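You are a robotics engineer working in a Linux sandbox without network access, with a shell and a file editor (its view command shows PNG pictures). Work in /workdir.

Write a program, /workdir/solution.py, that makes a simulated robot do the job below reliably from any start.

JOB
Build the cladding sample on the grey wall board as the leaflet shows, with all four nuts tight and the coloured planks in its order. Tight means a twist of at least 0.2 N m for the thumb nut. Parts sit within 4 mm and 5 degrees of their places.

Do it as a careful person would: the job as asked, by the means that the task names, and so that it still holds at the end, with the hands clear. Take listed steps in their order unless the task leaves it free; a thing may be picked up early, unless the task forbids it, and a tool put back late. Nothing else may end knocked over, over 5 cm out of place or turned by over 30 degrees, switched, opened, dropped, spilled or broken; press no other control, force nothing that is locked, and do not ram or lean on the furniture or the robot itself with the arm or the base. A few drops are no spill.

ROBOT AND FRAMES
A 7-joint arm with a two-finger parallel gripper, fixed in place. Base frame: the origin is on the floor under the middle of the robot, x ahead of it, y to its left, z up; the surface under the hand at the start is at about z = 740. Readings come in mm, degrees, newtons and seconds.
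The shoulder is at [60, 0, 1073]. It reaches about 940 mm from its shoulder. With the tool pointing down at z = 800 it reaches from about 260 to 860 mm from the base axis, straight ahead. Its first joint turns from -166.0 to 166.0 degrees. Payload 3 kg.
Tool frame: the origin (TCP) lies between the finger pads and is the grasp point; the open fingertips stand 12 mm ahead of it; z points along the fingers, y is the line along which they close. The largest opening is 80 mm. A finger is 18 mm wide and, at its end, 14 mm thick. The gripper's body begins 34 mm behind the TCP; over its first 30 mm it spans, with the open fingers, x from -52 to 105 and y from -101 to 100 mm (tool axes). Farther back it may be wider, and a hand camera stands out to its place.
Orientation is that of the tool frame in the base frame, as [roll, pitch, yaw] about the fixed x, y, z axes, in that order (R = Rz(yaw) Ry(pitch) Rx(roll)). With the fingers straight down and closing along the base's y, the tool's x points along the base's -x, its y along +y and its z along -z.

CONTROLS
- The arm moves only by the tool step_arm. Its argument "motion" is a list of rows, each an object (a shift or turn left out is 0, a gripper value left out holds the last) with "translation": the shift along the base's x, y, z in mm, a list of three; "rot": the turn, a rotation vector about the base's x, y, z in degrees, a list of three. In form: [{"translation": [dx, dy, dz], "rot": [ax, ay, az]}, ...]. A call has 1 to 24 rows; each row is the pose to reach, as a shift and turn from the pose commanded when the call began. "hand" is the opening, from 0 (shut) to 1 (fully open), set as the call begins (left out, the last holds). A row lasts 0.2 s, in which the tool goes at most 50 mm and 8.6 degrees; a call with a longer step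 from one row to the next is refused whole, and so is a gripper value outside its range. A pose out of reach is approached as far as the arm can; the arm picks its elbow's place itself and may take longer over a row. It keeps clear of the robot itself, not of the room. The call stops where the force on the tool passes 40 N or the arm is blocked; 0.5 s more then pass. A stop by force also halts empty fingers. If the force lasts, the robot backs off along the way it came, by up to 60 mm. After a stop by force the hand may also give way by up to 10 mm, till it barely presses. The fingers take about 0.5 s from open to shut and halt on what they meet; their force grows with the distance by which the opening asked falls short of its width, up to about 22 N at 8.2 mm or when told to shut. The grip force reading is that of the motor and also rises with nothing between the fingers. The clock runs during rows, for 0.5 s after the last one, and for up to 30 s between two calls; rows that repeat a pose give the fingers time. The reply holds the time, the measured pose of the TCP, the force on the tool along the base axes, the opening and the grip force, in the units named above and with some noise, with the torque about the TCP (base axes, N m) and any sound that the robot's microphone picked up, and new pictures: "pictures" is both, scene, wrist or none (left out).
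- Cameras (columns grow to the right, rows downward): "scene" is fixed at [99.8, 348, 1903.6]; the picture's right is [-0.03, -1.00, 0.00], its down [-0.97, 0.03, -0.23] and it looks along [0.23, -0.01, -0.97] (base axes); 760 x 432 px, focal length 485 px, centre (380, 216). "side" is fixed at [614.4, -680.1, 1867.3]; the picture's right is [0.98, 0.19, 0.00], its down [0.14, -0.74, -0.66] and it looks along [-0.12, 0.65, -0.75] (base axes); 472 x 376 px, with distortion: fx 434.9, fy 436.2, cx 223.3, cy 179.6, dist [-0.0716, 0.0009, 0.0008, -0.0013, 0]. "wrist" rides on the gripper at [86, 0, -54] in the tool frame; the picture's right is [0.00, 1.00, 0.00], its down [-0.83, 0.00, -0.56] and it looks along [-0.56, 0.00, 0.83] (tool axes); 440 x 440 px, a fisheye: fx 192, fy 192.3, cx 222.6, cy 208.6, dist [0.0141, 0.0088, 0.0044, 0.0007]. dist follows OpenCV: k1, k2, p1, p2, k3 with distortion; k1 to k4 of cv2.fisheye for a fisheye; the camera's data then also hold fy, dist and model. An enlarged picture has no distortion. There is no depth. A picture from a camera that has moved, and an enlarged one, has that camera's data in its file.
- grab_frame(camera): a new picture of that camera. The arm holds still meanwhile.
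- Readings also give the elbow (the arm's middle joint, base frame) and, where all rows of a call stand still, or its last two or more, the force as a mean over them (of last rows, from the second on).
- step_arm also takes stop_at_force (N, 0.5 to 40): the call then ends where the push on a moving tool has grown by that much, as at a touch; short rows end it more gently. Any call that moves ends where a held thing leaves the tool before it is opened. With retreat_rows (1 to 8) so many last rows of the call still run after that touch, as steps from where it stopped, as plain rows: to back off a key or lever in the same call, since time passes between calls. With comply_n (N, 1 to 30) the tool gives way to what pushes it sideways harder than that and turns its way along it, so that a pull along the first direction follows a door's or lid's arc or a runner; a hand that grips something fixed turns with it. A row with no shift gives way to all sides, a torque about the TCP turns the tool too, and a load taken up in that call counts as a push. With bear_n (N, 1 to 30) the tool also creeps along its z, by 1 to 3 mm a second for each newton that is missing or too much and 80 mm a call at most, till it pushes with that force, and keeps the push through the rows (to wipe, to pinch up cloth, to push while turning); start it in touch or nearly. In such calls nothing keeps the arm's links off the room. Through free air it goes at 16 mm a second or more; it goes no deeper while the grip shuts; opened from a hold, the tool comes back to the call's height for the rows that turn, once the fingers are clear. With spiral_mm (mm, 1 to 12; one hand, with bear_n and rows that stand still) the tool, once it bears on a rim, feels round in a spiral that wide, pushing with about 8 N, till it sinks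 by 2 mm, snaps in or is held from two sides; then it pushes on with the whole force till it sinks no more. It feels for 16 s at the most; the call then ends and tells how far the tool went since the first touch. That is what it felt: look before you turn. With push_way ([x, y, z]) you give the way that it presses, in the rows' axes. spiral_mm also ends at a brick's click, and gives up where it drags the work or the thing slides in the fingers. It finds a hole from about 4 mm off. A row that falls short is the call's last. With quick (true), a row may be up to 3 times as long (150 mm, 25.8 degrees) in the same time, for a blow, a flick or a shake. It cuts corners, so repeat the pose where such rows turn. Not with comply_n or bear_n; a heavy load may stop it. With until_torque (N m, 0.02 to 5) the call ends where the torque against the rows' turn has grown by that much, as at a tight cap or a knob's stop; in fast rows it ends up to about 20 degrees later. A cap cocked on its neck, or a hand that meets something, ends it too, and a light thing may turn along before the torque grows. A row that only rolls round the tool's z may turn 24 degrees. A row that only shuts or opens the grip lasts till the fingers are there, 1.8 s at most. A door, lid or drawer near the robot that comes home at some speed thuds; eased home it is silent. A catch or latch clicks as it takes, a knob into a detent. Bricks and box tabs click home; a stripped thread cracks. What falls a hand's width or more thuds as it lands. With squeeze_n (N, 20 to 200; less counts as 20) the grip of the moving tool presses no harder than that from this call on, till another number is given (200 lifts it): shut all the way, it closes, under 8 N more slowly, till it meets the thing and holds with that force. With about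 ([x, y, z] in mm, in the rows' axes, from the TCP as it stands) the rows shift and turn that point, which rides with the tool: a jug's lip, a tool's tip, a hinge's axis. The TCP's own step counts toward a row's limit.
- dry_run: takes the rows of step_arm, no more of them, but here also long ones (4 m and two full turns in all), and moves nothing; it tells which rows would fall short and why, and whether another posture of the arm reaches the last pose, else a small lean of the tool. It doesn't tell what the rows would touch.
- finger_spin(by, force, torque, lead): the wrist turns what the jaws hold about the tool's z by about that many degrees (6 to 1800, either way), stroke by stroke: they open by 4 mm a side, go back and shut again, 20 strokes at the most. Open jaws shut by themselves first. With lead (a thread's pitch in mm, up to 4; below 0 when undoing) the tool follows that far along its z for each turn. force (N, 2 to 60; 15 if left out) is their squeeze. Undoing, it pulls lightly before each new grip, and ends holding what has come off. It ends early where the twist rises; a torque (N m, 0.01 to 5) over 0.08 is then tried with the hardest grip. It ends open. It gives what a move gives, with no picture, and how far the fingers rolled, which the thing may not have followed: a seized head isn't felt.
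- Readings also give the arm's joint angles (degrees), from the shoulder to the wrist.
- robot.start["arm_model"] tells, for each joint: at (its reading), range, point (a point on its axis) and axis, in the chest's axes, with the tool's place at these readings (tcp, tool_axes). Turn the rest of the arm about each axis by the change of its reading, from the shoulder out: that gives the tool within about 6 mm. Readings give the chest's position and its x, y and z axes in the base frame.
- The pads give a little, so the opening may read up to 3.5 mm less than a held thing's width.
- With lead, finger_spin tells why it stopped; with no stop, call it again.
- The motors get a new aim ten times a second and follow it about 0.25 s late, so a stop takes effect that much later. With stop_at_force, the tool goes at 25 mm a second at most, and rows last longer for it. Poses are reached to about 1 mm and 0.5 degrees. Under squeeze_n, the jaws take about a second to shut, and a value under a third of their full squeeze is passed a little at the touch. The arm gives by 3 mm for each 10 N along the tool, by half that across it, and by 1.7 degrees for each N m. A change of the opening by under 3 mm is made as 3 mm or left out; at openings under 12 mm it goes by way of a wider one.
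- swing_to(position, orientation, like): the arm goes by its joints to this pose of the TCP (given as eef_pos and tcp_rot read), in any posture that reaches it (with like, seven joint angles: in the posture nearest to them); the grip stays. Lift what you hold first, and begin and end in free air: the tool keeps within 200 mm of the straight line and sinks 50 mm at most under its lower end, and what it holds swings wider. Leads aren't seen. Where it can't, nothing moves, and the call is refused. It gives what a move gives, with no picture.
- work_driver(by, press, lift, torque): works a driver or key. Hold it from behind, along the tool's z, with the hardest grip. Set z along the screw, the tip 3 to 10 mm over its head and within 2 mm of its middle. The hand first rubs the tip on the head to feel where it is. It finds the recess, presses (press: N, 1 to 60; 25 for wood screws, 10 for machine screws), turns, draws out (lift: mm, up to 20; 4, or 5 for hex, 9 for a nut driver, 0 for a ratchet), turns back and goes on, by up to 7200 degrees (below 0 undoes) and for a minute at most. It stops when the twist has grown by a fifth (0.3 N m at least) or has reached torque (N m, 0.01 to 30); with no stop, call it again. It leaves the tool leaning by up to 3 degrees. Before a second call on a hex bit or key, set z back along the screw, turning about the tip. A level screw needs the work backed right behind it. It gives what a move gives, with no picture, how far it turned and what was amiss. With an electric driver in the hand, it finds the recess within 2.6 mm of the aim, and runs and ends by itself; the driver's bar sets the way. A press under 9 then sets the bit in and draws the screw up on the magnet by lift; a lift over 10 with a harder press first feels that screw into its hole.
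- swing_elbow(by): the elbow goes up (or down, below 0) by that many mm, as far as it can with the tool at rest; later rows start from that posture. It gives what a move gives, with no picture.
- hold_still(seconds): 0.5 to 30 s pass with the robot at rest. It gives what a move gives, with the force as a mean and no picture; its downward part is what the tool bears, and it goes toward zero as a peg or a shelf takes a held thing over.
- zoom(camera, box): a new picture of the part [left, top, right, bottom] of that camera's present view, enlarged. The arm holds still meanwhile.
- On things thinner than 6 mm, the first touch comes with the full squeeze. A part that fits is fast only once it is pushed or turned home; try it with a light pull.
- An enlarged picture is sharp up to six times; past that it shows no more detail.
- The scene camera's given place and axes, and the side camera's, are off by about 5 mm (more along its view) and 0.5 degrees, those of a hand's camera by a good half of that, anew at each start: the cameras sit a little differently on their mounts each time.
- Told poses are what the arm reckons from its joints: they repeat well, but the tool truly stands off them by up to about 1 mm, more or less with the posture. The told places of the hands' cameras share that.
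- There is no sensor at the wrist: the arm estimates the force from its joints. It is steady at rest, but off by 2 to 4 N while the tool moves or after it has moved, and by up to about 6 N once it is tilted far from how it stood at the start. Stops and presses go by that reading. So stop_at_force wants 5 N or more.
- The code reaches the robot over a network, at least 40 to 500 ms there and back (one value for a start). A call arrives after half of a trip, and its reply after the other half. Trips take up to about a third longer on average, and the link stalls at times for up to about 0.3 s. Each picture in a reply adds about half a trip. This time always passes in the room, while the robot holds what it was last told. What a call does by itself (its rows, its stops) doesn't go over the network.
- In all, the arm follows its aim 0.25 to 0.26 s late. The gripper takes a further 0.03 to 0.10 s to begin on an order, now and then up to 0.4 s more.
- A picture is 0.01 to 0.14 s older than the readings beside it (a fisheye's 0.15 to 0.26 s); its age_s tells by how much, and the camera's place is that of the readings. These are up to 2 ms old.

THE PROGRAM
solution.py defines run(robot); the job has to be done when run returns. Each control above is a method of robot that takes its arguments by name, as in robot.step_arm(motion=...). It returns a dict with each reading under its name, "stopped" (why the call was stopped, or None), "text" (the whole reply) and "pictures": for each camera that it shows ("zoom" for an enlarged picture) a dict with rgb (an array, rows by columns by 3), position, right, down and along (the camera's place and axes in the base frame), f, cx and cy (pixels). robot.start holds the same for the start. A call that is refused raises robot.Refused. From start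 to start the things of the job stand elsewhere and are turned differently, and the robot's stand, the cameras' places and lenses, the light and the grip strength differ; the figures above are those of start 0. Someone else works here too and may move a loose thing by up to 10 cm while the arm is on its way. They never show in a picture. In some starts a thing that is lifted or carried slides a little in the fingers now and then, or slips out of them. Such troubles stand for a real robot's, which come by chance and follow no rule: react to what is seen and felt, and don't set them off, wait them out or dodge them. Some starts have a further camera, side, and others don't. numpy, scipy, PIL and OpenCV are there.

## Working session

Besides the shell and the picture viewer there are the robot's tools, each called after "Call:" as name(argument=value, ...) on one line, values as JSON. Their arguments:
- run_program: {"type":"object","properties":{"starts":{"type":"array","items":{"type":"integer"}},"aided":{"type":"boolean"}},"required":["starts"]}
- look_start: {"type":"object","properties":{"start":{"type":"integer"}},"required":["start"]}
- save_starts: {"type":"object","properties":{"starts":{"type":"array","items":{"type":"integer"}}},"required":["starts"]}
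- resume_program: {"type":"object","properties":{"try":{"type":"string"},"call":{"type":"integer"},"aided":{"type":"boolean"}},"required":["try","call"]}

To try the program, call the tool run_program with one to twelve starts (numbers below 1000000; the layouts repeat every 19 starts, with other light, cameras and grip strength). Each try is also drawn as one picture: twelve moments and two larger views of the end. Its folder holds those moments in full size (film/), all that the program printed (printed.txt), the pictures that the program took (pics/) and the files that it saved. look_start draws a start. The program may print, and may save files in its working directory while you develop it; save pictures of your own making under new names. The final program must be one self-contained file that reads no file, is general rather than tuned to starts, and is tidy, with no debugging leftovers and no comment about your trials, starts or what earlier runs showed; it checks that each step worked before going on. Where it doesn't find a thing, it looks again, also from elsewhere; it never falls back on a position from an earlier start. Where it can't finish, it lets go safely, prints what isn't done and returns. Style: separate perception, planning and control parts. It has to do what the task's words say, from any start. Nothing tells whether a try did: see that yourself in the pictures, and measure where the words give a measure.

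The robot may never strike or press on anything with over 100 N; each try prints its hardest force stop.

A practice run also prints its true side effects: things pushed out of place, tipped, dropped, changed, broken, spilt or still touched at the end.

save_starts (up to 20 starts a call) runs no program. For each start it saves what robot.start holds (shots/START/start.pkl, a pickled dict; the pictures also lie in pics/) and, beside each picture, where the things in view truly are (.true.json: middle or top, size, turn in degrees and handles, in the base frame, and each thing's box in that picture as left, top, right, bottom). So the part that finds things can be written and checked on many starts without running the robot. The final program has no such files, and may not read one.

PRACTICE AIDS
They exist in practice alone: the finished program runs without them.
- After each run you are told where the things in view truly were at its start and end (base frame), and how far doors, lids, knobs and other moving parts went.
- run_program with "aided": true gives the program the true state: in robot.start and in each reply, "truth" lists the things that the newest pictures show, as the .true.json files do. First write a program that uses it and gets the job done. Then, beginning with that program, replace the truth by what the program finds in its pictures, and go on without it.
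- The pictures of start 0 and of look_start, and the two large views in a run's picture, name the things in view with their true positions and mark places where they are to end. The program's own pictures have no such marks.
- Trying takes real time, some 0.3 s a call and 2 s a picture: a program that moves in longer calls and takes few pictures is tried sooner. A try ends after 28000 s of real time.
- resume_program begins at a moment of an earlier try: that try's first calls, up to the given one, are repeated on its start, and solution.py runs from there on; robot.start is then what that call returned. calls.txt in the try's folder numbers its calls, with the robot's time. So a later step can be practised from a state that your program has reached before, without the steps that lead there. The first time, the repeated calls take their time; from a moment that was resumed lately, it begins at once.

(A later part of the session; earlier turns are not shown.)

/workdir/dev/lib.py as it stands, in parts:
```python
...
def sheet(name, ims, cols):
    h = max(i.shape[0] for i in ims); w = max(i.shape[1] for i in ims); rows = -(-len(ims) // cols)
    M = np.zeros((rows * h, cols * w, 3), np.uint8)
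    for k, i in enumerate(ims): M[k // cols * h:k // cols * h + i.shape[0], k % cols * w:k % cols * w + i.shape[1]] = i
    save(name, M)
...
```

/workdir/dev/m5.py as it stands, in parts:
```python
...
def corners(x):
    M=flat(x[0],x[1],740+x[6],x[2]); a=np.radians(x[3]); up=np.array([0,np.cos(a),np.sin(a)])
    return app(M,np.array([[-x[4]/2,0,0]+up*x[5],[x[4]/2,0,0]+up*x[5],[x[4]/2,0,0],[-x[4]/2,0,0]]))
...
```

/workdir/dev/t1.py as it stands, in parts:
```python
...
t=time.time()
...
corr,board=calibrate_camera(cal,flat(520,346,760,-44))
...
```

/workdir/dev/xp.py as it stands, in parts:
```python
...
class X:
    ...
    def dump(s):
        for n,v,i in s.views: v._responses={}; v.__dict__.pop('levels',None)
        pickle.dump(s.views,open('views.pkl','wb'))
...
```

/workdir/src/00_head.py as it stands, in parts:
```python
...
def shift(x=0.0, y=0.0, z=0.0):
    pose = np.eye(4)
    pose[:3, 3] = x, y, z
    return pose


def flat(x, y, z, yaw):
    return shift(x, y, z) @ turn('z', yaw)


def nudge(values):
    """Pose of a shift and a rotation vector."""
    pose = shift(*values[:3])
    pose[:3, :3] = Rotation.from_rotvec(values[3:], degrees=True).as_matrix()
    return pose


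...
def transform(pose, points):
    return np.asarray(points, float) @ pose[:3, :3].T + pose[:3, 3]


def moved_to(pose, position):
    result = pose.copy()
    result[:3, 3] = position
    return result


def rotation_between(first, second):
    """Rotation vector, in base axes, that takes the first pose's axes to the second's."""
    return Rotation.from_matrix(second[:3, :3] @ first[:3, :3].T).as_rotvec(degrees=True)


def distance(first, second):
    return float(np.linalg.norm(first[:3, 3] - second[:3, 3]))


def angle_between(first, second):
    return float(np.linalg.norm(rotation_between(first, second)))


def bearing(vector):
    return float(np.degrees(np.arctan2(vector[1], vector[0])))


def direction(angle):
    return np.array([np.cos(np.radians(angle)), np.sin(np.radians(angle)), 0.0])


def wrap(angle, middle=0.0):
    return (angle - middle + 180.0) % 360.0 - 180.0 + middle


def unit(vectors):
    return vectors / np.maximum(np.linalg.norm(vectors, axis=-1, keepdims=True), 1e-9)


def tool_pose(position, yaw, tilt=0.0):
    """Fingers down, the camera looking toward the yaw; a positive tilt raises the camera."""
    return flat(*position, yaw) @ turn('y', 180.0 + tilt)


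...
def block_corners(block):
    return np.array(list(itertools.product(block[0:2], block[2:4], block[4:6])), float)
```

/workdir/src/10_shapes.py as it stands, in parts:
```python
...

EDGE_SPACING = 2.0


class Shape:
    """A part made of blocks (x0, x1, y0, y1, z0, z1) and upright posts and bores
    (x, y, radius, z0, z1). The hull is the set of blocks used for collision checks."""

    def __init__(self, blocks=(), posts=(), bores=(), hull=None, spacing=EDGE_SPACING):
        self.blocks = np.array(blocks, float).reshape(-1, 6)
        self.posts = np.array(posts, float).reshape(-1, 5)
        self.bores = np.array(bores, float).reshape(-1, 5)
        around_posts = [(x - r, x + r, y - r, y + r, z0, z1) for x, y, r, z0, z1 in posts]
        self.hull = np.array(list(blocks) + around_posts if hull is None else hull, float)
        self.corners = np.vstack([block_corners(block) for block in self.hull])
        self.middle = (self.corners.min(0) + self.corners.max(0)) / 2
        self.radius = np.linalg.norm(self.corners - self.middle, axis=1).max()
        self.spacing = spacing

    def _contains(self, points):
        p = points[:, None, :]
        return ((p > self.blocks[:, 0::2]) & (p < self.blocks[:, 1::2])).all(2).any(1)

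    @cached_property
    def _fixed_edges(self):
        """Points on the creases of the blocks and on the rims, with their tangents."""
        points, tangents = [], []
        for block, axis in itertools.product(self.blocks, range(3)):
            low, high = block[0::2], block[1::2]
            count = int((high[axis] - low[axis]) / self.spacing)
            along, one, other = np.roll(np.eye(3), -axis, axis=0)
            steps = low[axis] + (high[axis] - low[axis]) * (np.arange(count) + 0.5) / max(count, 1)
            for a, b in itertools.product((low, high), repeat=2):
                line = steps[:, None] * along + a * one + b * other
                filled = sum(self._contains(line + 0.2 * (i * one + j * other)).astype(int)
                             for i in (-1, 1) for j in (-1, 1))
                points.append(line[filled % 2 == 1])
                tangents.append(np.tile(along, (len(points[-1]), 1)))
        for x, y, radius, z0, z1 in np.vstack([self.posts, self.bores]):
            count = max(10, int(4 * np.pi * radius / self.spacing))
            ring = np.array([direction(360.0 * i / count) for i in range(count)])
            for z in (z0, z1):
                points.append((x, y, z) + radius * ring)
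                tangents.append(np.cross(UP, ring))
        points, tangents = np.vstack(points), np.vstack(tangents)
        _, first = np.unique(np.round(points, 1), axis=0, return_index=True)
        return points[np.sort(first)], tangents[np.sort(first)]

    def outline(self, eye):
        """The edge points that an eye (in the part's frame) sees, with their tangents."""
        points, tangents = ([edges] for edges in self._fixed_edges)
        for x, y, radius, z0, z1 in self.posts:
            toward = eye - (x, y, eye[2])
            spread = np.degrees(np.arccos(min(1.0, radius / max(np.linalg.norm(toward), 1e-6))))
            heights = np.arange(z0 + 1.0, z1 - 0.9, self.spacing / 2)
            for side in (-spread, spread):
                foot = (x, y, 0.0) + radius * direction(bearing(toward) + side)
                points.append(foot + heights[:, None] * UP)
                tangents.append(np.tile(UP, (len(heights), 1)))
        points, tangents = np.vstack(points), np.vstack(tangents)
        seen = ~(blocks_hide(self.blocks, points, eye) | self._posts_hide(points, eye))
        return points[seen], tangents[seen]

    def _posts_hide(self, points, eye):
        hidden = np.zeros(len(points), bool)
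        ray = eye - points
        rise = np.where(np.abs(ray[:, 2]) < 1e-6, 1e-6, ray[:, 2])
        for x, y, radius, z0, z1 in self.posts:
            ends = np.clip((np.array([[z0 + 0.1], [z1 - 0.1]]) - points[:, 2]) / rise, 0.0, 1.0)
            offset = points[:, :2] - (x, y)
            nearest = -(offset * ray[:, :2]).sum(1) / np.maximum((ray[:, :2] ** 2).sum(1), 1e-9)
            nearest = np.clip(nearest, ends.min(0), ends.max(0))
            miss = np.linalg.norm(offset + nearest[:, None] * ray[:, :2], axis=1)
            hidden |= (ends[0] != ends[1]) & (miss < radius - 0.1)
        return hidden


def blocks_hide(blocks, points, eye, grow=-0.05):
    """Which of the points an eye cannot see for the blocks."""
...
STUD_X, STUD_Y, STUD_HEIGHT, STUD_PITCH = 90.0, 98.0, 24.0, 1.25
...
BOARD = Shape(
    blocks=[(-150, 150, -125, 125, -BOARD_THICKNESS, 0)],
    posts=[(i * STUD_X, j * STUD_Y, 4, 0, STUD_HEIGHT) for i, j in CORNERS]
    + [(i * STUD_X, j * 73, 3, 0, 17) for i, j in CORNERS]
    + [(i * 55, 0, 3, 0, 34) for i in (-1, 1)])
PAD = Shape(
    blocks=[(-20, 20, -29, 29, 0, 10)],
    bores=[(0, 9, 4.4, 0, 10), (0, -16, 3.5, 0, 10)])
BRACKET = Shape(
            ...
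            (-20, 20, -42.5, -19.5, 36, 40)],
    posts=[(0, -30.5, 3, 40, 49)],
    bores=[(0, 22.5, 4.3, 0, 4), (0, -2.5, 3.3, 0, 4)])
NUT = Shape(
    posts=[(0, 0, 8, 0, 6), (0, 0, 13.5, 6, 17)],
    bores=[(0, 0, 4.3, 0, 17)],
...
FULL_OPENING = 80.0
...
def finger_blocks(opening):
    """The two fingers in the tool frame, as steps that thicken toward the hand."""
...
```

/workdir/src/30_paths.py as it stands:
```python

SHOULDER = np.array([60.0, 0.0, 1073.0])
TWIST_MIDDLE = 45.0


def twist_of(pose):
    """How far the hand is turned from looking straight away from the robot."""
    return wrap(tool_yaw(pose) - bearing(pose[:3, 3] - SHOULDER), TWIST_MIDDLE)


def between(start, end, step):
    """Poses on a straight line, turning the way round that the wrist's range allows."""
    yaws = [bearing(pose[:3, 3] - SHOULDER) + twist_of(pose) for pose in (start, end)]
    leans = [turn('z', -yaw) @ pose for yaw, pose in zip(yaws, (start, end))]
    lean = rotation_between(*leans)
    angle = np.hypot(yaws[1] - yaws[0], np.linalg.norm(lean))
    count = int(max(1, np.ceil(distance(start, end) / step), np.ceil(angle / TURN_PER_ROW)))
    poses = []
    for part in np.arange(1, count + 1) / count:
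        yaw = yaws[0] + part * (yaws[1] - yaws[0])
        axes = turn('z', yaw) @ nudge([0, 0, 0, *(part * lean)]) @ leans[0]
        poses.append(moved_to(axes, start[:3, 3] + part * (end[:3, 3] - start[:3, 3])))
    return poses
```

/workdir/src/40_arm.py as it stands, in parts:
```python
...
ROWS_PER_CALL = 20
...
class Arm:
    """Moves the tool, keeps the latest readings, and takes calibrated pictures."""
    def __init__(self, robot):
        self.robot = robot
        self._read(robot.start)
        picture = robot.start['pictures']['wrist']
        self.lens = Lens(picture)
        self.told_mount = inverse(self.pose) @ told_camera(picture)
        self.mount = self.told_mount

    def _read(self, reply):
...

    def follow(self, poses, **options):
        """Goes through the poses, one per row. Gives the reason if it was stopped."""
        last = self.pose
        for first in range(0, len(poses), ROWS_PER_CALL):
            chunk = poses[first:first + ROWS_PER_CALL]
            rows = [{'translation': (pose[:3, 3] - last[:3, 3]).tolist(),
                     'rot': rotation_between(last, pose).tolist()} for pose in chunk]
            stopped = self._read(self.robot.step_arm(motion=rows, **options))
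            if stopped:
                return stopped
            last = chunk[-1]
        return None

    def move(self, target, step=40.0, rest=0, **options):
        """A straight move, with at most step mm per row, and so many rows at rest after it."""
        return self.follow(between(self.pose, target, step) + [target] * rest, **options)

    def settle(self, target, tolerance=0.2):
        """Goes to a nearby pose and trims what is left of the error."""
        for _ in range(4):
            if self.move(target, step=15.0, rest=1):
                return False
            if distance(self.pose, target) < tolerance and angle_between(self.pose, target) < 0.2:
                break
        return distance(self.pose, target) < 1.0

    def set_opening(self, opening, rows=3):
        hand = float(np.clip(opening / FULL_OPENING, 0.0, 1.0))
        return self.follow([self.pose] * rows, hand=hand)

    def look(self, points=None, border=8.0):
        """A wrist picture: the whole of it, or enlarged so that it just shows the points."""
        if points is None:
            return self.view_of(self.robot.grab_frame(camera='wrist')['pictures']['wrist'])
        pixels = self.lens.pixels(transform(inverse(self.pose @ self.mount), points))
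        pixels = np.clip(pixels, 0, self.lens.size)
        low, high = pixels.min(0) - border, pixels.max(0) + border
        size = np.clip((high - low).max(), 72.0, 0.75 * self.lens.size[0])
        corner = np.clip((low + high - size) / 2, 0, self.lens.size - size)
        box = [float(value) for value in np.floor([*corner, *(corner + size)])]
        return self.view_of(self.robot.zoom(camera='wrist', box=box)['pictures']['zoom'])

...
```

View /workdir/pics/a.png

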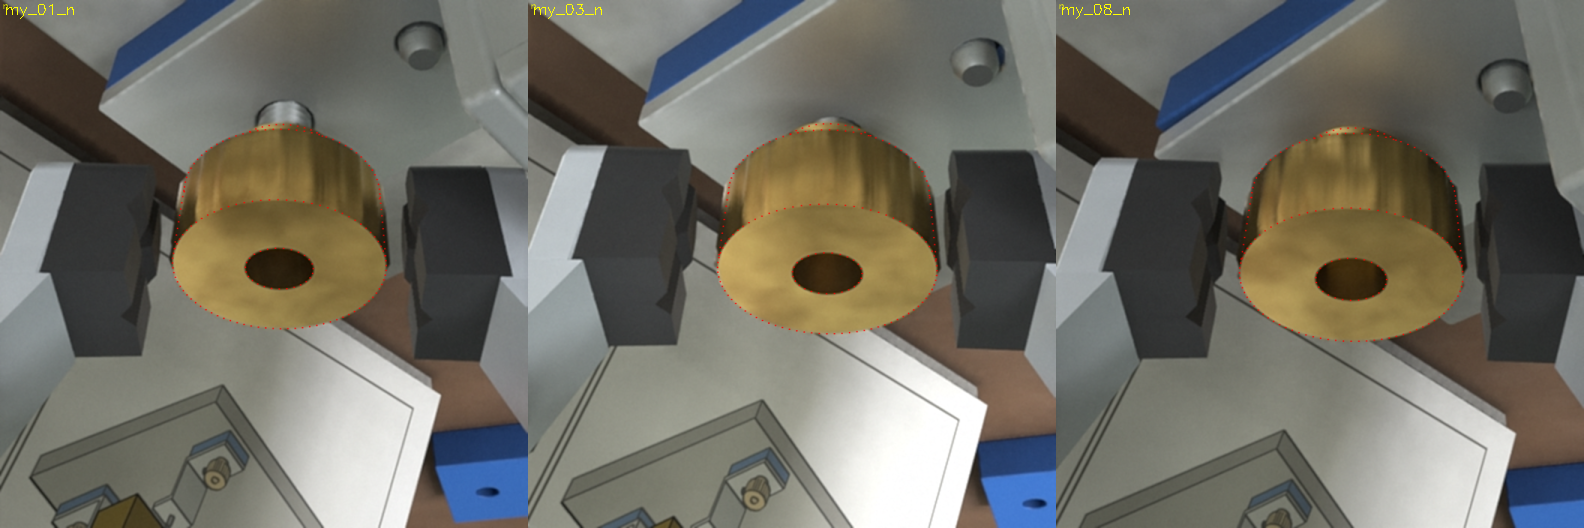

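```bash
cd /workdir; python3 - <<'E'
p='src/10_shapes.py'; s=open(p).read()
old=s[s.index('class Shape:'):s.index('    def _posts_hide')]
new='''class Shape:
    """A part made of blocks (x0, x1, y0, y1, z0, z1) with rounded edges, upright posts
    (x, y, radius, z0, z1, chamfer) and bores (x, y, radius, z0, z1). The hull is the set of
    blocks that stands for it in collision checks."""

    def __init__(self, blocks=(), posts=(), bores=(), hull=None, rounding=0.0, spacing=2.0):
        self.blocks = np.array(blocks, float).reshape(-1, 6)
        self.posts, self.bores = list(posts), list(bores)
        around_posts = [(x - r, x + r, y - r, y + r, z0, z1) for x, y, r, z0, z1, _ in posts]
        self.hull = np.array(list(blocks) + around_posts if hull is None else hull, float)
        self.corners = np.vstack([block_corners(block) for block in self.hull])
        self.middle = (self.corners.min(0) + self.corners.max(0)) / 2
        self.radius = np.linalg.norm(self.corners - self.middle, axis=1).max()
        self.rounding, self.spacing = rounding, spacing

    def _contains(self, points):
        p = points[:, None, :]
        return ((p > self.blocks[:, 0::2]) & (p < self.blocks[:, 1::2])).all(2).any(1)

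    @cached_property
    def _fixed_edges(self):
        """Points on the creases and rims: place, tangent, and the normals of the two faces
        that meet there (zero where the edge is not rounded)."""
        rows = []
        quadrants = np.array([(-1, -1), (-1, 1), (1, -1), (1, 1)])
        for block, axis in itertools.product(self.blocks, range(3)):
            low, high = block[0::2], block[1::2]
            count = int((high[axis] - low[axis]) / self.spacing)
            along, one, other = np.roll(np.eye(3), -axis, axis=0)
            steps = low[axis] + (high[axis] - low[axis]) * (np.arange(count) + 0.5) / max(count, 1)
            for a, b in itertools.product((low, high), repeat=2):
                line = steps[:, None] * along + a * one + b * other
                filled = np.array([self._contains(line + 0.2 * (i * one + j * other))
                                   for i, j in quadrants]).T
                for point, around in zip(line, filled):
                    if around.sum() % 2:
                        i, j = -quadrants[around.argmax()] * (around.sum() == 1)
                        rows.append((point, along, i * one, j * other))
        rims = [(x, y, r, z) for x, y, r, z0, z1 in self.bores for z in (z0, z1)]
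        for x, y, r, z0, z1, chamfer in self.posts:
            rims += [(x, y, r, z0), (x, y, r - chamfer, z1)]
        for x, y, radius, z in rims:
            count = max(10, int(4 * np.pi * radius / self.spacing))
            for out in (direction(360.0 * i / count) for i in range(count)):
                rows.append(((x, y, z) + radius * out, np.cross(UP, out), 0 * UP, 0 * UP))
        rows = np.array(rows)
        _, first = np.unique(np.round(rows[:, 0], 1), axis=0, return_index=True)
        return rows[np.sort(first)].transpose(1, 0, 2)

    def outline(self, eye):
        """The edge points that an eye (in the part's frame) sees, with their tangents."""
        points, tangents, one, other = self._fixed_edges
        a, b = (((eye - points) * normal).sum(1, keepdims=True) for normal in (one, other))
        facing = unit(np.where(a * b > 0, one + other, np.abs(b) * one + np.abs(a) * other))
        points, tangents = [points], [tangents]
        inward = [self.rounding * (facing - one - other)]
        for x, y, radius, z0, z1, chamfer in self.posts:
            toward = eye - (x, y, eye[2])
            spread = np.degrees(np.arccos(min(1.0, radius / max(np.linalg.norm(toward), 1e-6))))
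            heights = np.arange(z0 + 1.0, z1 - 0.9 - 1.5 * chamfer, self.spacing / 2)
            for side in (-spread, spread):
                foot = (x, y, 0.0) + radius * direction(bearing(toward) + side)
                points.append(foot + heights[:, None] * UP)
                tangents.append(np.tile(UP, (len(heights), 1)))
                inward.append(np.zeros((len(heights), 3)))
        points, tangents, inward = np.vstack(points), np.vstack(tangents), np.vstack(inward)
        seen = ~(blocks_hide(self.blocks, points, eye) | self._posts_hide(points, eye))
        return (points + inward)[seen], tangents[seen]

'''
s=s.replace(old,new).replace("EDGE_SPACING = 2.0\n\n","")
s=s.replace('''        for x, y, radius, z0, z1 in self.posts:
            ends = np.clip((np.array([[z0 + 0.1], [z1 - 0.1]]) - points[:, 2]) / rise, 0.0, 1.0)''','''        for x, y, radius, z0, z1, chamfer in self.posts:
            faces = np.array([[z0 + 0.1], [z1 - 0.1 - 1.5 * chamfer]])
            ends = np.clip((faces - points[:, 2]) / rise, 0.0, 1.0)''')
s=s.replace("(i * STUD_X, j * STUD_Y, 4, 0, STUD_HEIGHT)","(i * STUD_X, j * STUD_Y, 4, 0, STUD_HEIGHT, 1.2)").replace("j * 73, 3, 0, 17)","j * 73, 3, 0, 17, 1.0)").replace("+ [(i * 55, 0, 3, 0, 34) for i in (-1, 1)])","+ [(i * 55, 0, 3, 0, 34, 1.0) for i in (-1, 1)],\n    rounding=1.0)")
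s=s.replace("(0, -30.5, 3, 40, 49)","(0, -30.5, 3, 40, 49, 1.0)").replace("[(0, 0, 8, 0, 6), (0, 0, 13.5, 6, 17)]","[(0, 0, 8, 0, 6, 0), (0, 0, 13.5, 6, 17, 0)]")
s=s.replace("(0, -16, 3.5, 0, 10)])","(0, -16, 3.5, 0, 10)],\n    rounding=0.8)").replace("(0, -2.5, 3.3, 0, 4)])","(0, -2.5, 3.3, 0, 4)],\n    rounding=0.8)")
open(p,'w').write(s)

p='src/40_arm.py'; s=open(p).read()
old=s[s.index('    def follow('):s.index('    def look(')]
new='''    def follow(self, poses, **options):
        """Goes through the poses, one per row. Gives the reason if it was stopped."""
        for first in range(0, len(poses), ROWS_PER_CALL):
            chunk = poses[first:first + ROWS_PER_CALL]
            rows = [{'translation': (pose[:3, 3] - self.aim[:3, 3]).tolist(),
                     'rot': rotation_between(self.aim, pose).tolist()} for pose in chunk]
            stopped = self._read(self.robot.step_arm(motion=rows, **options))
            if stopped:
                self.aim = nearest_on_path([self.aim] + chunk, self.pose)
                return stopped
            self.aim = chunk[-1]
        return None

    def move(self, target, step=40.0, rest=0, **options):
        """A straight move, with at most step mm per row, and so many rows at rest after it."""
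        return self.follow(between(self.aim, target, step) + [target] * rest, **options)

    def settle(self, target, tolerance=0.2):
        """Goes to a nearby pose in free air and trims what is left of the error."""
        for _ in range(4):
            if self.move(target, step=15.0, rest=1):
                return False
            self.aim = self.pose
            if distance(self.pose, target) < tolerance and angle_between(self.pose, target) < 0.2:
                break
        return distance(self.pose, target) < 1.0

    def set_opening(self, opening, rows=3):
        hand = float(np.clip(opening / FULL_OPENING, 0.0, 1.0))
        return self.follow([self.aim] * rows, hand=hand)

'''
s=s.replace(old,new).replace("        picture = robot.start['pictures']['wrist']\n","        self.aim = self.pose\n        picture = robot.start['pictures']['wrist']\n")
open(p,'w').write(s)
open('src/30_paths.py','a').write('''
def nearest_on_path(path, pose):
    """The pose on the path that comes nearest to the given one."""
    options = []
    for start, end in zip(path, path[1:]):
        leg = np.r_[end[:3, 3] - start[:3, 3], rotation_between(start, end)]
        gone = np.r_[pose[:3, 3] - start[:3, 3], rotation_between(start, pose)]
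        part = np.clip(gone @ leg / max(leg @ leg, 1e-9), 0.0, 1.0)
        axes = nudge([0, 0, 0, *(part * leg[3:])]) @ start
        options.append((np.linalg.norm(gone - part * leg),
                        moved_to(axes, start[:3, 3] + part * leg[:3])))
    return min(options, key=lambda option: option[0])[1]

''')
E
python3 dev/t1.py | cut -c1-100 | sed -n '1p;3,12p'
cat > solution.py <<'E'
import sys; sys.path.insert(0,'/workdir/dev')
from xp import *
def run(robot):
    t0=time.time()
    a=Arm(robot); T={}
    T=robot.start['truth']; D={'start':robot.start,'pics':[]}
    def keep(name,fn):
        old=a.view_of
        def spy(p): D['pics'].append((name,p,a.width,a.reply['joint angles'])); return old(p)
        a.view_of=spy; v=fn(); a.view_of=old; return v
    def things(T): return T if isinstance(T,list) else [t for v in T.values() if isinstance(v,list) for t in v]
    b=[t for t in things(T) if t['name']=='wall board'][0]; board=flat(*b['centre'][:2],760,b['yaw'])
    az=bearing(board[:3,3]-SHOULDER); ty=b['yaw']+90*round(wrap(az-90-b['yaw'])/90); F=flat(*b['centre'][:2],740,ty)
    D['board']=board; D['F']=F
    a.move(moved_to(a.aim,[*a.pose[:2,3],1080])); p=SHOULDER+450*direction(az); p[2]=1080
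    a.move(moved_to(a.aim,p)); a.move(tool_pose(p,az),rest=1)
    keep('over',a.look); r=robot.grab_frame(camera='scene'); D['scene']=r['pictures']['scene']; D['truth']=r.get('truth')
    def sq(x,y,h,hy=None,z=0): hy=hy or h; return transform(F,[(x+i*h,y+j*hy,z) for i in(-1,0,1) for j in(-1,0,1)])
    keep('over_board',lambda:a.look(sq(0,-30,230,200)))
    keep('over_leaflet',lambda:a.look(np.vstack([sq(0,170,260,40),sq(0,330,260,40,260)])))
    for name,x in(('left',-300),('right',330)):
        c=transform(F,(x,-20,0)); c[2]=1040; a.move(tool_pose(c,ty+90),rest=1); keep(name,a.look)
        for i in(-1,1):
            for j in(-1,0,1): keep(name+'_tile',lambda:a.look(sq(x*1.12+i*115,j*200+30,125,110),border=2))
    for tw,z,back in((-90,960,30),(-45,900,60),(0,980,60),(0,880,90),(45,900,60),(90,960,30),(160,950,-60)):
        yaw=az+tw; cam=board[:3,3]-direction(yaw)*back-direction(az)*30
        p=cam+86*direction(yaw); p[2]=z
        a.move(tool_pose(p,yaw),rest=1); keep('cal',lambda:a.look(transform(board,BOARD.corners)))
    c=transform(F,(0,-130,0)); c[2]=850; a.move(tool_pose(c,ty+90),rest=1)
    for w in(80,40,12):
        a.set_opening(w,5); keep('fingers',lambda:a.look(transform(a.pose,np.vstack([block_corners(b) for b in finger_blocks(w)[[0,1,4,5]]]))))
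    c=transform(F,(0,20,0)); c[2]=980; a.move(tool_pose(c,ty+90,-15),rest=1,hand=1.0); keep('leaf',a.look)
    keep('leafzoom',lambda:a.look(np.vstack([sq(0,170,260,40),sq(0,330,260,40,260)])))
    pickle.dump(D,open('data.pkl','wb'))
    c=transform(F,(-90,98,0)); c[2]=850; t=tool_pose(c,ty+90); a.move(t)
    for k in range(4): print('hold',(a.pose-a.aim)[:3,3],rotation_between(a.aim,a.pose)); a.move(t,rest=2)
    for k in range(5): t=shift(.3,0,0)@t; a.move(t); print('step',(a.pose-a.aim)[:3,3],rotation_between(a.aim,a.pose))
    for k in range(3): t=shift(0,0,-5)@t; a.move(t,step=2); print('down',(a.pose-a.aim)[:3,3],rotation_between(a.aim,a.pose))
    print('real',time.time()-t0,t0)
E
```

```text
[ 2.79  0.52 -2.56  0.35 -0.4  -0.45] [517.38 349.96 760.   -45.29] 0.8822364807128906
pad_55_20 [280.83 498.16 740.   -34.67] 1.0 146 0.06
pad_55_130 [280.63 498.26 740.   -34.68] 1.0 176 0.06
pad_145_20 [280.92 498.67 740.   -34.67] 1.0 185 0.06
pad_145_130 [280.97 498.51 740.   -34.62] 0.99 185 0.06
brk_42_20 [295.14 614.2  740.   -48.24] 0.9 244 0.07
brk_42_130 [295.09 614.18 740.   -48.24] 0.96 198 0.1
brk_132_20 [295.4  614.39 740.   -48.37] 0.95 345 0.06
brk_132_130 [295.18 614.46 740.   -48.37] 0.97 345 0.06
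brk_222_20 [294.9  614.72 740.   -48.23] 0.95 281 0.06
brk_222_130 [294.75 614.98 740.   -48.16] 0.95 302 0.06
```

Call:
run_program(starts=[19,20,21,22,23,24], aided=true)

```text
start 19: the program ran to its end; ended at 59 s after 61 calls; force stops 0; side effects: none; picture: runs/015_start19/film.png
truly, at the start (base frame, mm): wall board middle [455.0, 371.0, 767.0], turned -45.0 degrees; thermal pad middle [216.0, 516.0, 745.0], turned -14.0 degrees; wall bracket middle [127.0, 456.0, 764.0], turned -12.0 degrees; thermal pad middle [16.0, 616.0, 745.0], turned 151.0 degrees; wall bracket middle [333.0, 703.0, 764.0], turned -177.0 degrees; thermal pad middle [158.0, 725.0, 745.0], turned 119.0 degrees; wall bracket middle [91.0, 656.0, 764.0], turned 29.0 degrees; thermal pad middle [160.0, 585.0, 745.0], turned -117.0 degrees; wall bracket middle [268.0, 600.0, 764.0], turned 40.0 degrees; insulation slab middle [714.0, -63.0, 760.0], turned -116.0 degrees; carrier rail middle [257.0, 458.0, 752.0], turned 47.0 degrees; carrier rail middle [567.0, 203.0, 752.0], turned 48.0 degrees; white plank middle [655.0, 123.0, 750.0], turned -50.0 degrees; green plank middle [476.0, 20.0, 750.0], turned -52.0 degrees; red plank middle [734.0, 201.0, 750.0], turned 149.0 degrees; black plank middle [580.0, 60.0, 750.0], turned -41.0 degrees
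truly, at the end (base frame, mm): wall board middle [455.0, 371.0, 767.0], turned -45.0 degrees; thermal pad middle [216.0, 516.0, 745.0], turned -14.0 degrees; wall bracket middle [127.0, 456.0, 764.0], turned -12.0 degrees; thermal pad middle [16.0, 616.0, 745.0], turned 151.0 degrees; wall bracket middle [333.0, 703.0, 764.0], turned -177.0 degrees; thermal pad middle [158.0, 725.0, 745.0], turned 119.0 degrees; wall bracket middle [91.0, 656.0, 764.0], turned 29.0 degrees; thermal pad middle [160.0, 585.0, 745.0], turned -117.0 degrees; wall bracket middle [268.0, 600.0, 764.0], turned 40.0 degrees; insulation slab middle [714.0, -63.0, 760.0], turned -116.0 degrees; carrier rail middle [257.0, 458.0, 752.0], turned 47.0 degrees; carrier rail middle [567.0, 203.0, 752.0], turned 48.0 degrees; white plank middle [655.0, 123.0, 750.0], turned -50.0 degrees; green plank middle [476.0, 20.0, 750.0], turned -52.0 degrees; red plank middle [734.0, 201.0, 750.0], turned 149.0 degrees; black plank middle [580.0, 60.0, 750.0], turned -41.0 degrees
hold [-0.56  0.06 -0.2 ] [-0.28 -0.    0.2 ]
hold [-0.36 -0.04  0.  ] [-0.07 -0.07  0.2 ]
hold [-0.36 -0.04  0.  ] [-0.07 -0.07  0.2 ]
hold [-0.36 -0.04  0.  ] [-0.07 -0.07  0.2 ]
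step [ 0.04  0.16 -0.2 ] [-0.07 -0.07  0.2 ]
step [-0.26  0.16 -0.1 ] [-0.07 -0.07  0.2 ]
step [-0.46  0.16 -0.1 ] [-0.07 -0.07  0.2 ]
step [-0.76  0.16 -0.1 ] [-0.07 -0.07  0.2 ]
step [-0.16  0.26  0.  ] [-0.07 -0.07  0.2 ]
down [-0.26  0.36 -0.4 ] [-0.14 -0.14  0.2 ]
down [-0.06  0.36  0.3 ] [-0.14 -0.14  0.2 ]
down [-0.16  0.16  0.2 ] [-0.14 -0.14  0.2 ]
real 76.5962085723877 1798188238.1957483

start 20: the program ran to its end; ended at 58 s after 61 calls; force stops 0; side effects: none; picture: runs/015_start20/film.png
truly, at the start (base frame, mm): wall board middle [460.0, 444.0, 767.0], turned -52.0 degrees; thermal pad middle [324.0, 671.0, 745.0], turned -81.0 degrees; wall bracket middle [29.0, 645.0, 764.0], turned -6.0 degrees; thermal pad middle [69.0, 486.0, 745.0], turned 6.0 degrees; wall bracket middle [163.0, 551.0, 764.0], turned -135.0 degrees; thermal pad middle [103.0, 727.0, 745.0], turned 157.0 degrees; wall bracket middle [177.0, 637.0, 764.0], turned -158.0 degrees; thermal pad middle [418.0, 763.0, 745.0], turned -145.0 degrees; wall bracket middle [304.0, 837.0, 764.0], turned 81.0 degrees; insulation slab middle [754.0, 66.0, 760.0], turned 35.0 degrees; carrier rail middle [279.0, 538.0, 752.0], turned 45.0 degrees; carrier rail middle [535.0, 244.0, 752.0], turned 46.0 degrees; white plank middle [657.0, 189.0, 750.0], turned -47.0 degrees; green plank middle [535.0, 94.0, 750.0], turned -49.0 degrees; red plank middle [770.0, 291.0, 750.0], turned -11.0 degrees; black plank middle [611.0, 124.0, 750.0], turned -43.0 degrees
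truly, at the end (base frame, mm): wall board middle [460.0, 444.0, 767.0], turned -52.0 degrees; thermal pad middle [324.0, 671.0, 745.0], turned -81.0 degrees; wall bracket middle [29.0, 645.0, 764.0], turned -6.0 degrees; thermal pad middle [69.0, 486.0, 745.0], turned 6.0 degrees; wall bracket middle [163.0, 551.0, 764.0], turned -135.0 degrees; thermal pad middle [103.0, 727.0, 745.0], turned 157.0 degrees; wall bracket middle [177.0, 637.0, 764.0], turned -158.0 degrees; thermal pad middle [418.0, 763.0, 745.0], turned -145.0 degrees; wall bracket middle [304.0, 837.0, 764.0], turned 81.0 degrees; insulation slab middle [754.0, 66.0, 760.0], turned 35.0 degrees; carrier rail middle [279.0, 538.0, 752.0], turned 45.0 degrees; carrier rail middle [535.0, 244.0, 752.0], turned 46.0 degrees; white plank middle [657.0, 189.0, 750.0], turned -47.0 degrees; green plank middle [535.0, 94.0, 750.0], turned -49.0 degrees; red plank middle [770.0, 291.0, 750.0], turned -11.0 degrees; black plank middle [611.0, 124.0, 750.0], turned -43.0 degrees
hold [ 0.58 -0.16 -0.1 ] [-0.16 -0.12 -0.2 ]
hold [ 0.08 -0.46 -0.2 ] [-0.02 -0.14 -0.2 ]
hold [ 0.08 -0.46 -0.2 ] [-0.02 -0.14 -0.2 ]
hold [ 0.08 -0.46 -0.2 ] [-0.02 -0.14 -0.2 ]
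step [-0.22 -0.46 -0.2 ] [-0.02 -0.14 -0.2 ]
step [-0.52 -0.46 -0.2 ] [-0.02 -0.14 -0.2 ]
step [ 0.38 -0.16 -0.4 ] [-0.1 -0.2 -0.2]
step [-0.52  0.04  0.3 ] [-0.02 -0.14 -0.2 ]
step [ 0.28 -0.46  0.2 ] [-0.02 -0.14 -0.2 ]
down [ 0.08 -0.76 -0.4 ] [-0.1 -0.2 -0.2]
down [ 0.08 -0.46 -0.1 ] [-0.02 -0.14 -0.2 ]
down [ 0.18 -0.46  0.1 ] [ 0.04 -0.22 -0.2 ]
real 78.9555447101593 1798188210.0145333

start 21: the program ran to its end; ended at 57 s after 61 calls; force stops 0; side effects: none; picture: runs/015_start21/film.png
truly, at the start (base frame, mm): wall board middle [474.0, 389.0, 767.0], turned -43.0 degrees; thermal pad middle [224.0, 311.0, 745.0], turned -119.0 degrees; wall bracket middle [73.0, 527.0, 764.0], turned 115.0 degrees; thermal pad middle [237.0, 546.0, 745.0], turned -57.0 degrees; wall bracket middle [311.0, 809.0, 764.0], turned 8.0 degrees; thermal pad middle [344.0, 614.0, 745.0], turned 147.0 degrees; wall bracket middle [153.0, 422.0, 764.0], turned 27.0 degrees; thermal pad middle [297.0, 687.0, 745.0], turned 173.0 degrees; wall bracket middle [162.0, 620.0, 764.0], turned -116.0 degrees; insulation slab middle [707.0, 13.0, 760.0], turned 44.0 degrees; carrier rail middle [335.0, 524.0, 752.0], turned 45.0 degrees; carrier rail middle [556.0, 205.0, 752.0], turned 43.0 degrees; white plank middle [636.0, 126.0, 750.0], turned -39.0 degrees; green plank middle [572.0, 51.0, 750.0], turned -47.0 degrees; red plank middle [829.0, 295.0, 750.0], turned 8.0 degrees; black plank middle [832.0, 11.0, 750.0], turned -144.0 degrees
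truly, at the end (base frame, mm): wall board middle [474.0, 389.0, 767.0], turned -43.0 degrees; thermal pad middle [224.0, 311.0, 745.0], turned -119.0 degrees; wall bracket middle [73.0, 527.0, 764.0], turned 115.0 degrees; thermal pad middle [237.0, 546.0, 745.0], turned -57.0 degrees; wall bracket middle [311.0, 809.0, 764.0], turned 8.0 degrees; thermal pad middle [344.0, 614.0, 745.0], turned 147.0 degrees; wall bracket middle [153.0, 422.0, 764.0], turned 27.0 degrees; thermal pad middle [297.0, 687.0, 745.0], turned 173.0 degrees; wall bracket middle [162.0, 620.0, 764.0], turned -116.0 degrees; insulation slab middle [707.0, 13.0, 760.0], turned 44.0 degrees; carrier rail middle [335.0, 524.0, 752.0], turned 45.0 degrees; carrier rail middle [556.0, 205.0, 752.0], turned 43.0 degrees; white plank middle [636.0, 126.0, 750.0], turned -39.0 degrees; green plank middle [572.0, 51.0, 750.0], turned -47.0 degrees; red plank middle [829.0, 295.0, 750.0], turned 8.0 degrees; black plank middle [832.0, 11.0, 750.0], turned -144.0 degrees
hold [ 0.59 -0.25  0.1 ] [-0.14 -0.    0.  ]
hold [ 0.59 -0.45  0.4 ] [-0.07 -0.07  0.  ]
hold [ 0.59 -0.55  0.3 ] [-0.07 -0.07  0.  ]
hold [ 0.59 -0.45  0.3 ] [-0.07 -0.07  0.  ]
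step [ 0.29 -0.55  0.3 ] [-0.07 -0.07  0.  ]
step [-0.01 -0.45  0.3 ] [-0.07 -0.07  0.  ]
step [-0.31 -0.45  0.3 ] [-0.07 -0.07  0.  ]
step [ 0.79 -0.25  0.1 ] [-0.14 -0.    0.  ]
step [ 0.49 -0.25  0.3 ] [-0.07 -0.07  0.  ]
down [0.39 0.05 0.1 ] [-0.07 -0.07  0.  ]
down [0.69 0.25 0.3 ] [-0.07 -0.07  0.  ]
down [ 0.49  0.15 -0.1 ] [-0.07 -0.07  0.  ]
real 76.92564558982849 1798188210.8465643

start 22: the program ran to its end; ended at 54 s after 61 calls; force stops 0; side effects: none; picture: runs/015_start22/film.png
truly, at the start (base frame, mm): wall board middle [438.0, 436.0, 767.0], turned -42.0 degrees; thermal pad middle [99.0, 471.0, 745.0], turned -44.0 degrees; wall bracket middle [87.0, 586.0, 764.0], turned 58.0 degrees; thermal pad middle [381.0, 793.0, 745.0], turned -120.0 degrees; wall bracket middle [165.0, 831.0, 764.0], turned -78.0 degrees; thermal pad middle [255.0, 599.0, 745.0], turned -53.0 degrees; wall bracket middle [182.0, 543.0, 764.0], turned -41.0 degrees; thermal pad middle [244.0, 773.0, 745.0], turned 35.0 degrees; wall bracket middle [127.0, 689.0, 764.0], turned 0.0 degrees; insulation slab middle [774.0, 76.0, 760.0], turned -160.0 degrees; carrier rail middle [279.0, 538.0, 752.0], turned 45.0 degrees; carrier rail middle [590.0, 293.0, 752.0], turned 41.0 degrees; white plank middle [656.0, 197.0, 750.0], turned -45.0 degrees; green plank middle [499.0, 98.0, 750.0], turned -53.0 degrees; red plank middle [832.0, 354.0, 750.0], turned -137.0 degrees; black plank middle [595.0, 137.0, 750.0], turned -45.0 degrees
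truly, at the end (base frame, mm): wall board middle [438.0, 436.0, 767.0], turned -42.0 degrees; thermal pad middle [99.0, 471.0, 745.0], turned -44.0 degrees; wall bracket middle [87.0, 586.0, 764.0], turned 58.0 degrees; thermal pad middle [381.0, 793.0, 745.0], turned -120.0 degrees; wall bracket middle [165.0, 831.0, 764.0], turned -78.0 degrees; thermal pad middle [255.0, 599.0, 745.0], turned -53.0 degrees; wall bracket middle [182.0, 543.0, 764.0], turned -41.0 degrees; thermal pad middle [244.0, 773.0, 745.0], turned 35.0 degrees; wall bracket middle [127.0, 689.0, 764.0], turned 0.0 degrees; insulation slab middle [774.0, 76.0, 760.0], turned -160.0 degrees; carrier rail middle [279.0, 538.0, 752.0], turned 45.0 degrees; carrier rail middle [590.0, 293.0, 752.0], turned 41.0 degrees; white plank middle [656.0, 197.0, 750.0], turned -45.0 degrees; green plank middle [499.0, 98.0, 750.0], turned -53.0 degrees; red plank middle [832.0, 354.0, 750.0], turned -137.0 degrees; black plank middle [595.0, 137.0, 750.0], turned -45.0 degrees
hold [-0.19 -0.05 -0.2 ] [-0.01  0.14 -0.  ]
hold [-0.39 -0.45 -0.2 ] [0.21 0.08 0.  ]
hold [-0.39 -0.45 -0.3 ] [0.21 0.08 0.  ]
hold [-0.39 -0.45 -0.3 ] [0.21 0.08 0.  ]
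step [-0.49  0.15 -0.1 ] [0.21 0.08 0.  ]
step [-0.69  0.15  0.  ] [0.21 0.08 0.  ]
step [ 0.01 -0.15 -0.1 ] [0.13 0.15 0.  ]
step [-0.29 -0.05  0.  ] [0.21 0.08 0.  ]
step [-0.59 -0.05  0.  ] [0.21 0.08 0.  ]
down [-0.29  0.05 -0.1 ] [0.13 0.15 0.  ]
down [-0.39 -0.05  0.4 ] [0.21 0.08 0.  ]
down [-0.09  0.15  0.5 ] [0.13 0.15 0.  ]
real 73.68175411224365 1798188210.5439742

start 23: the program ran to its end; ended at 61 s after 61 calls; force stops 0; side effects: none; picture: runs/015_start23/film.png
truly, at the start (base frame, mm): wall board middle [436.0, 406.0, 767.0], turned -42.0 degrees; thermal pad middle [164.0, 515.0, 745.0], turned 103.0 degrees; wall bracket middle [56.0, 511.0, 764.0], turned -125.0 degrees; thermal pad middle [244.0, 600.0, 745.0], turned 151.0 degrees; wall bracket middle [114.0, 682.0, 764.0], turned 44.0 degrees; thermal pad middle [316.0, 671.0, 745.0], turned 50.0 degrees; wall bracket middle [167.0, 783.0, 764.0], turned -112.0 degrees; thermal pad middle [213.0, 691.0, 745.0], turned 49.0 degrees; wall bracket middle [387.0, 813.0, 764.0], turned -145.0 degrees; insulation slab middle [732.0, 36.0, 760.0], turned -132.0 degrees; carrier rail middle [314.0, 553.0, 752.0], turned 48.0 degrees; carrier rail middle [554.0, 264.0, 752.0], turned 45.0 degrees; white plank middle [861.0, 352.0, 750.0], turned -35.0 degrees; green plank middle [529.0, 37.0, 750.0], turned -44.0 degrees; red plank middle [735.0, 276.0, 750.0], turned -64.0 degrees; black plank middle [671.0, 126.0, 750.0], turned -105.0 degrees
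truly, at the end (base frame, mm): wall board middle [436.0, 406.0, 767.0], turned -42.0 degrees; thermal pad middle [164.0, 515.0, 745.0], turned 103.0 degrees; wall bracket middle [56.0, 511.0, 764.0], turned -125.0 degrees; thermal pad middle [244.0, 600.0, 745.0], turned 151.0 degrees; wall bracket middle [114.0, 682.0, 764.0], turned 44.0 degrees; thermal pad middle [316.0, 671.0, 745.0], turned 50.0 degrees; wall bracket middle [167.0, 783.0, 764.0], turned -112.0 degrees; thermal pad middle [213.0, 691.0, 745.0], turned 49.0 degrees; wall bracket middle [387.0, 813.0, 764.0], turned -145.0 degrees; insulation slab middle [732.0, 36.0, 760.0], turned -132.0 degrees; carrier rail middle [314.0, 553.0, 752.0], turned 48.0 degrees; carrier rail middle [554.0, 264.0, 752.0], turned 45.0 degrees; white plank middle [861.0, 352.0, 750.0], turned -35.0 degrees; green plank middle [529.0, 37.0, 750.0], turned -44.0 degrees; red plank middle [735.0, 276.0, 750.0], turned -64.0 degrees; black plank middle [671.0, 126.0, 750.0], turned -105.0 degrees
hold [-0.19  0.45  0.1 ] [-0.07  0.07 -0.3 ]
hold [-0.49  0.05  0.  ] [ 0.07  0.07 -0.2 ]
hold [-0.49  0.05 -0.1 ] [ 0.07  0.07 -0.2 ]
hold [-0.49  0.05 -0.1 ] [ 0.07  0.07 -0.2 ]
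step [-0.79  0.05 -0.1 ] [ 0.07  0.07 -0.2 ]
step [-1.09  0.05 -0.1 ] [ 0.07  0.07 -0.2 ]
step [ 0.01 -0.35  0.  ] [ 0.07  0.07 -0.2 ]
step [-0.29 -0.35  0.  ] [ 0.07  0.07 -0.2 ]
step [-0.59 -0.45  0.  ] [ 0.07  0.07 -0.2 ]
down [-0.59 -0.35 -0.1 ] [-0.   0.  -0.2]
down [-0.49 -0.45  0.1 ] [ 0.07  0.07 -0.2 ]
down [-0.49 -0.35  0.  ] [ 0.07  0.07 -0.2 ]
real 80.38424253463745 1798188210.7865179

start 24: the program ran to its end; ended at 67 s after 60 calls; force stops 0; side effects: none; picture: runs/015_start24/film.png
truly, at the start (base frame, mm): wall board middle [573.0, 264.0, 767.0], turned -44.0 degrees; thermal pad middle [220.0, 565.0, 745.0], turned -5.0 degrees; wall bracket middle [264.0, 372.0, 764.0], turned -84.0 degrees; thermal pad middle [318.0, 480.0, 745.0], turned 86.0 degrees; wall bracket middle [100.0, 476.0, 764.0], turned -57.0 degrees; thermal pad middle [377.0, 430.0, 745.0], turned -47.0 degrees; wall bracket middle [522.0, 596.0, 764.0], turned 135.0 degrees; thermal pad middle [420.0, 726.0, 745.0], turned 34.0 degrees; wall bracket middle [392.0, 571.0, 764.0], turned 94.0 degrees; insulation slab middle [914.0, -33.0, 760.0], turned 37.0 degrees; carrier rail middle [442.0, 426.0, 752.0], turned 45.0 degrees; carrier rail middle [692.0, 117.0, 752.0], turned 46.0 degrees; white plank middle [789.0, 60.0, 750.0], turned -40.0 degrees; green plank middle [677.0, -92.0, 750.0], turned -81.0 degrees; red plank middle [913.0, 161.0, 750.0], turned -128.0 degrees; black plank middle [747.0, -2.0, 750.0], turned -47.0 degrees
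truly, at the end (base frame, mm): wall board middle [573.0, 264.0, 767.0], turned -44.0 degrees; thermal pad middle [220.0, 565.0, 745.0], turned -5.0 degrees; wall bracket middle [264.0, 372.0, 764.0], turned -84.0 degrees; thermal pad middle [318.0, 480.0, 745.0], turned 86.0 degrees; wall bracket middle [100.0, 476.0, 764.0], turned -57.0 degrees; thermal pad middle [377.0, 430.0, 745.0], turned -47.0 degrees; wall bracket middle [522.0, 596.0, 764.0], turned 135.0 degrees; thermal pad middle [420.0, 726.0, 745.0], turned 34.0 degrees; wall bracket middle [392.0, 571.0, 764.0], turned 94.0 degrees; insulation slab middle [914.0, -33.0, 760.0], turned 37.0 degrees; carrier rail middle [442.0, 426.0, 752.0], turned 45.0 degrees; carrier rail middle [692.0, 117.0, 752.0], turned 46.0 degrees; white plank middle [789.0, 60.0, 750.0], turned -40.0 degrees; green plank middle [677.0, -92.0, 750.0], turned -81.0 degrees; red plank middle [913.0, 161.0, 750.0], turned -128.0 degrees; black plank middle [747.0, -2.0, 750.0], turned -47.0 degrees
hold [-0.44  0.19  0.1 ] [-0.07  0.07 -0.2 ]
hold [-0.44 -0.31  0.1 ] [ 0.07  0.07 -0.2 ]
hold [-0.44 -0.31  0.  ] [ 0.07  0.07 -0.2 ]
hold [-0.44 -0.31  0.  ] [ 0.07  0.07 -0.2 ]
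step [-0.24  0.69  0.1 ] [ 0.07  0.07 -0.2 ]
step [ 0.16  0.09 -0.2 ] [ 0.07  0.07 -0.2 ]
step [-0.14  0.09 -0.2 ] [ 0.07  0.07 -0.2 ]
step [-0.44  0.09 -0.2 ] [ 0.07  0.07 -0.2 ]
step [-0.74  0.09 -0.2 ] [ 0.07  0.07 -0.2 ]
down [ 0.16 -0.41 -0.2 ] [ 0.07  0.07 -0.2 ]
down [-0.34 -0.31 -0.3 ] [ 0.07  0.07 -0.2 ]
down [-0.54 -0.11 -0.4 ] [ 0.07  0.07 -0.2 ]
real 81.50194668769836 1798188237.2552102
```

```bash
cd /workdir; cat > dev/t3.py <<'E'
import sys; sys.path.insert(0,'/workdir/dev')
from lib import *
ims=[]
for s in (19,20,23,24):
    D=pickle.load(open(f'runs/015_start{s}/data.pkl','rb')); P={}
    for n,p,w,q in D['pics']: P.setdefault(n,[]).append(p)
    ims+= [P['over'][0]['rgb'],P['left'][0]['rgb'],P['right'][0]['rgb'],P['leafzoom'][0]['rgb'],P['fingers'][1]['rgb']]
    print(s,D['scene']['position'],pickle.load(open(f'shots/{s-19}/start.pkl','rb'))['pictures']['scene']['position'],D['start']['eef_pos'],list(D['start']['pictures']))
sheet('pics/a.png',ims,5)
E
python3 dev/t3.py
```

```text
19 [ -78.   267.6 2209.8] [  99.8  348.  1903.6] [434.1, 353.3, 986.7] ['scene', 'wrist', 'side']
20 [ 286.3  175.7 1893.8] [ 113.   278.4 1870.9] [70.7, 468.2, 1040.6] ['scene', 'wrist', 'side']
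23 [ 697.   524.7 1887.5] [ 372.1  653.8 1895.2] [274.2, 405.0, 1021.6] ['scene', 'wrist', 'side']
24 [ 353.7 -118.3 1906.5] [ 124.2  -16.3 2248.2] [222.5, 393.0, 1083.3] ['scene', 'wrist', 'side']
```

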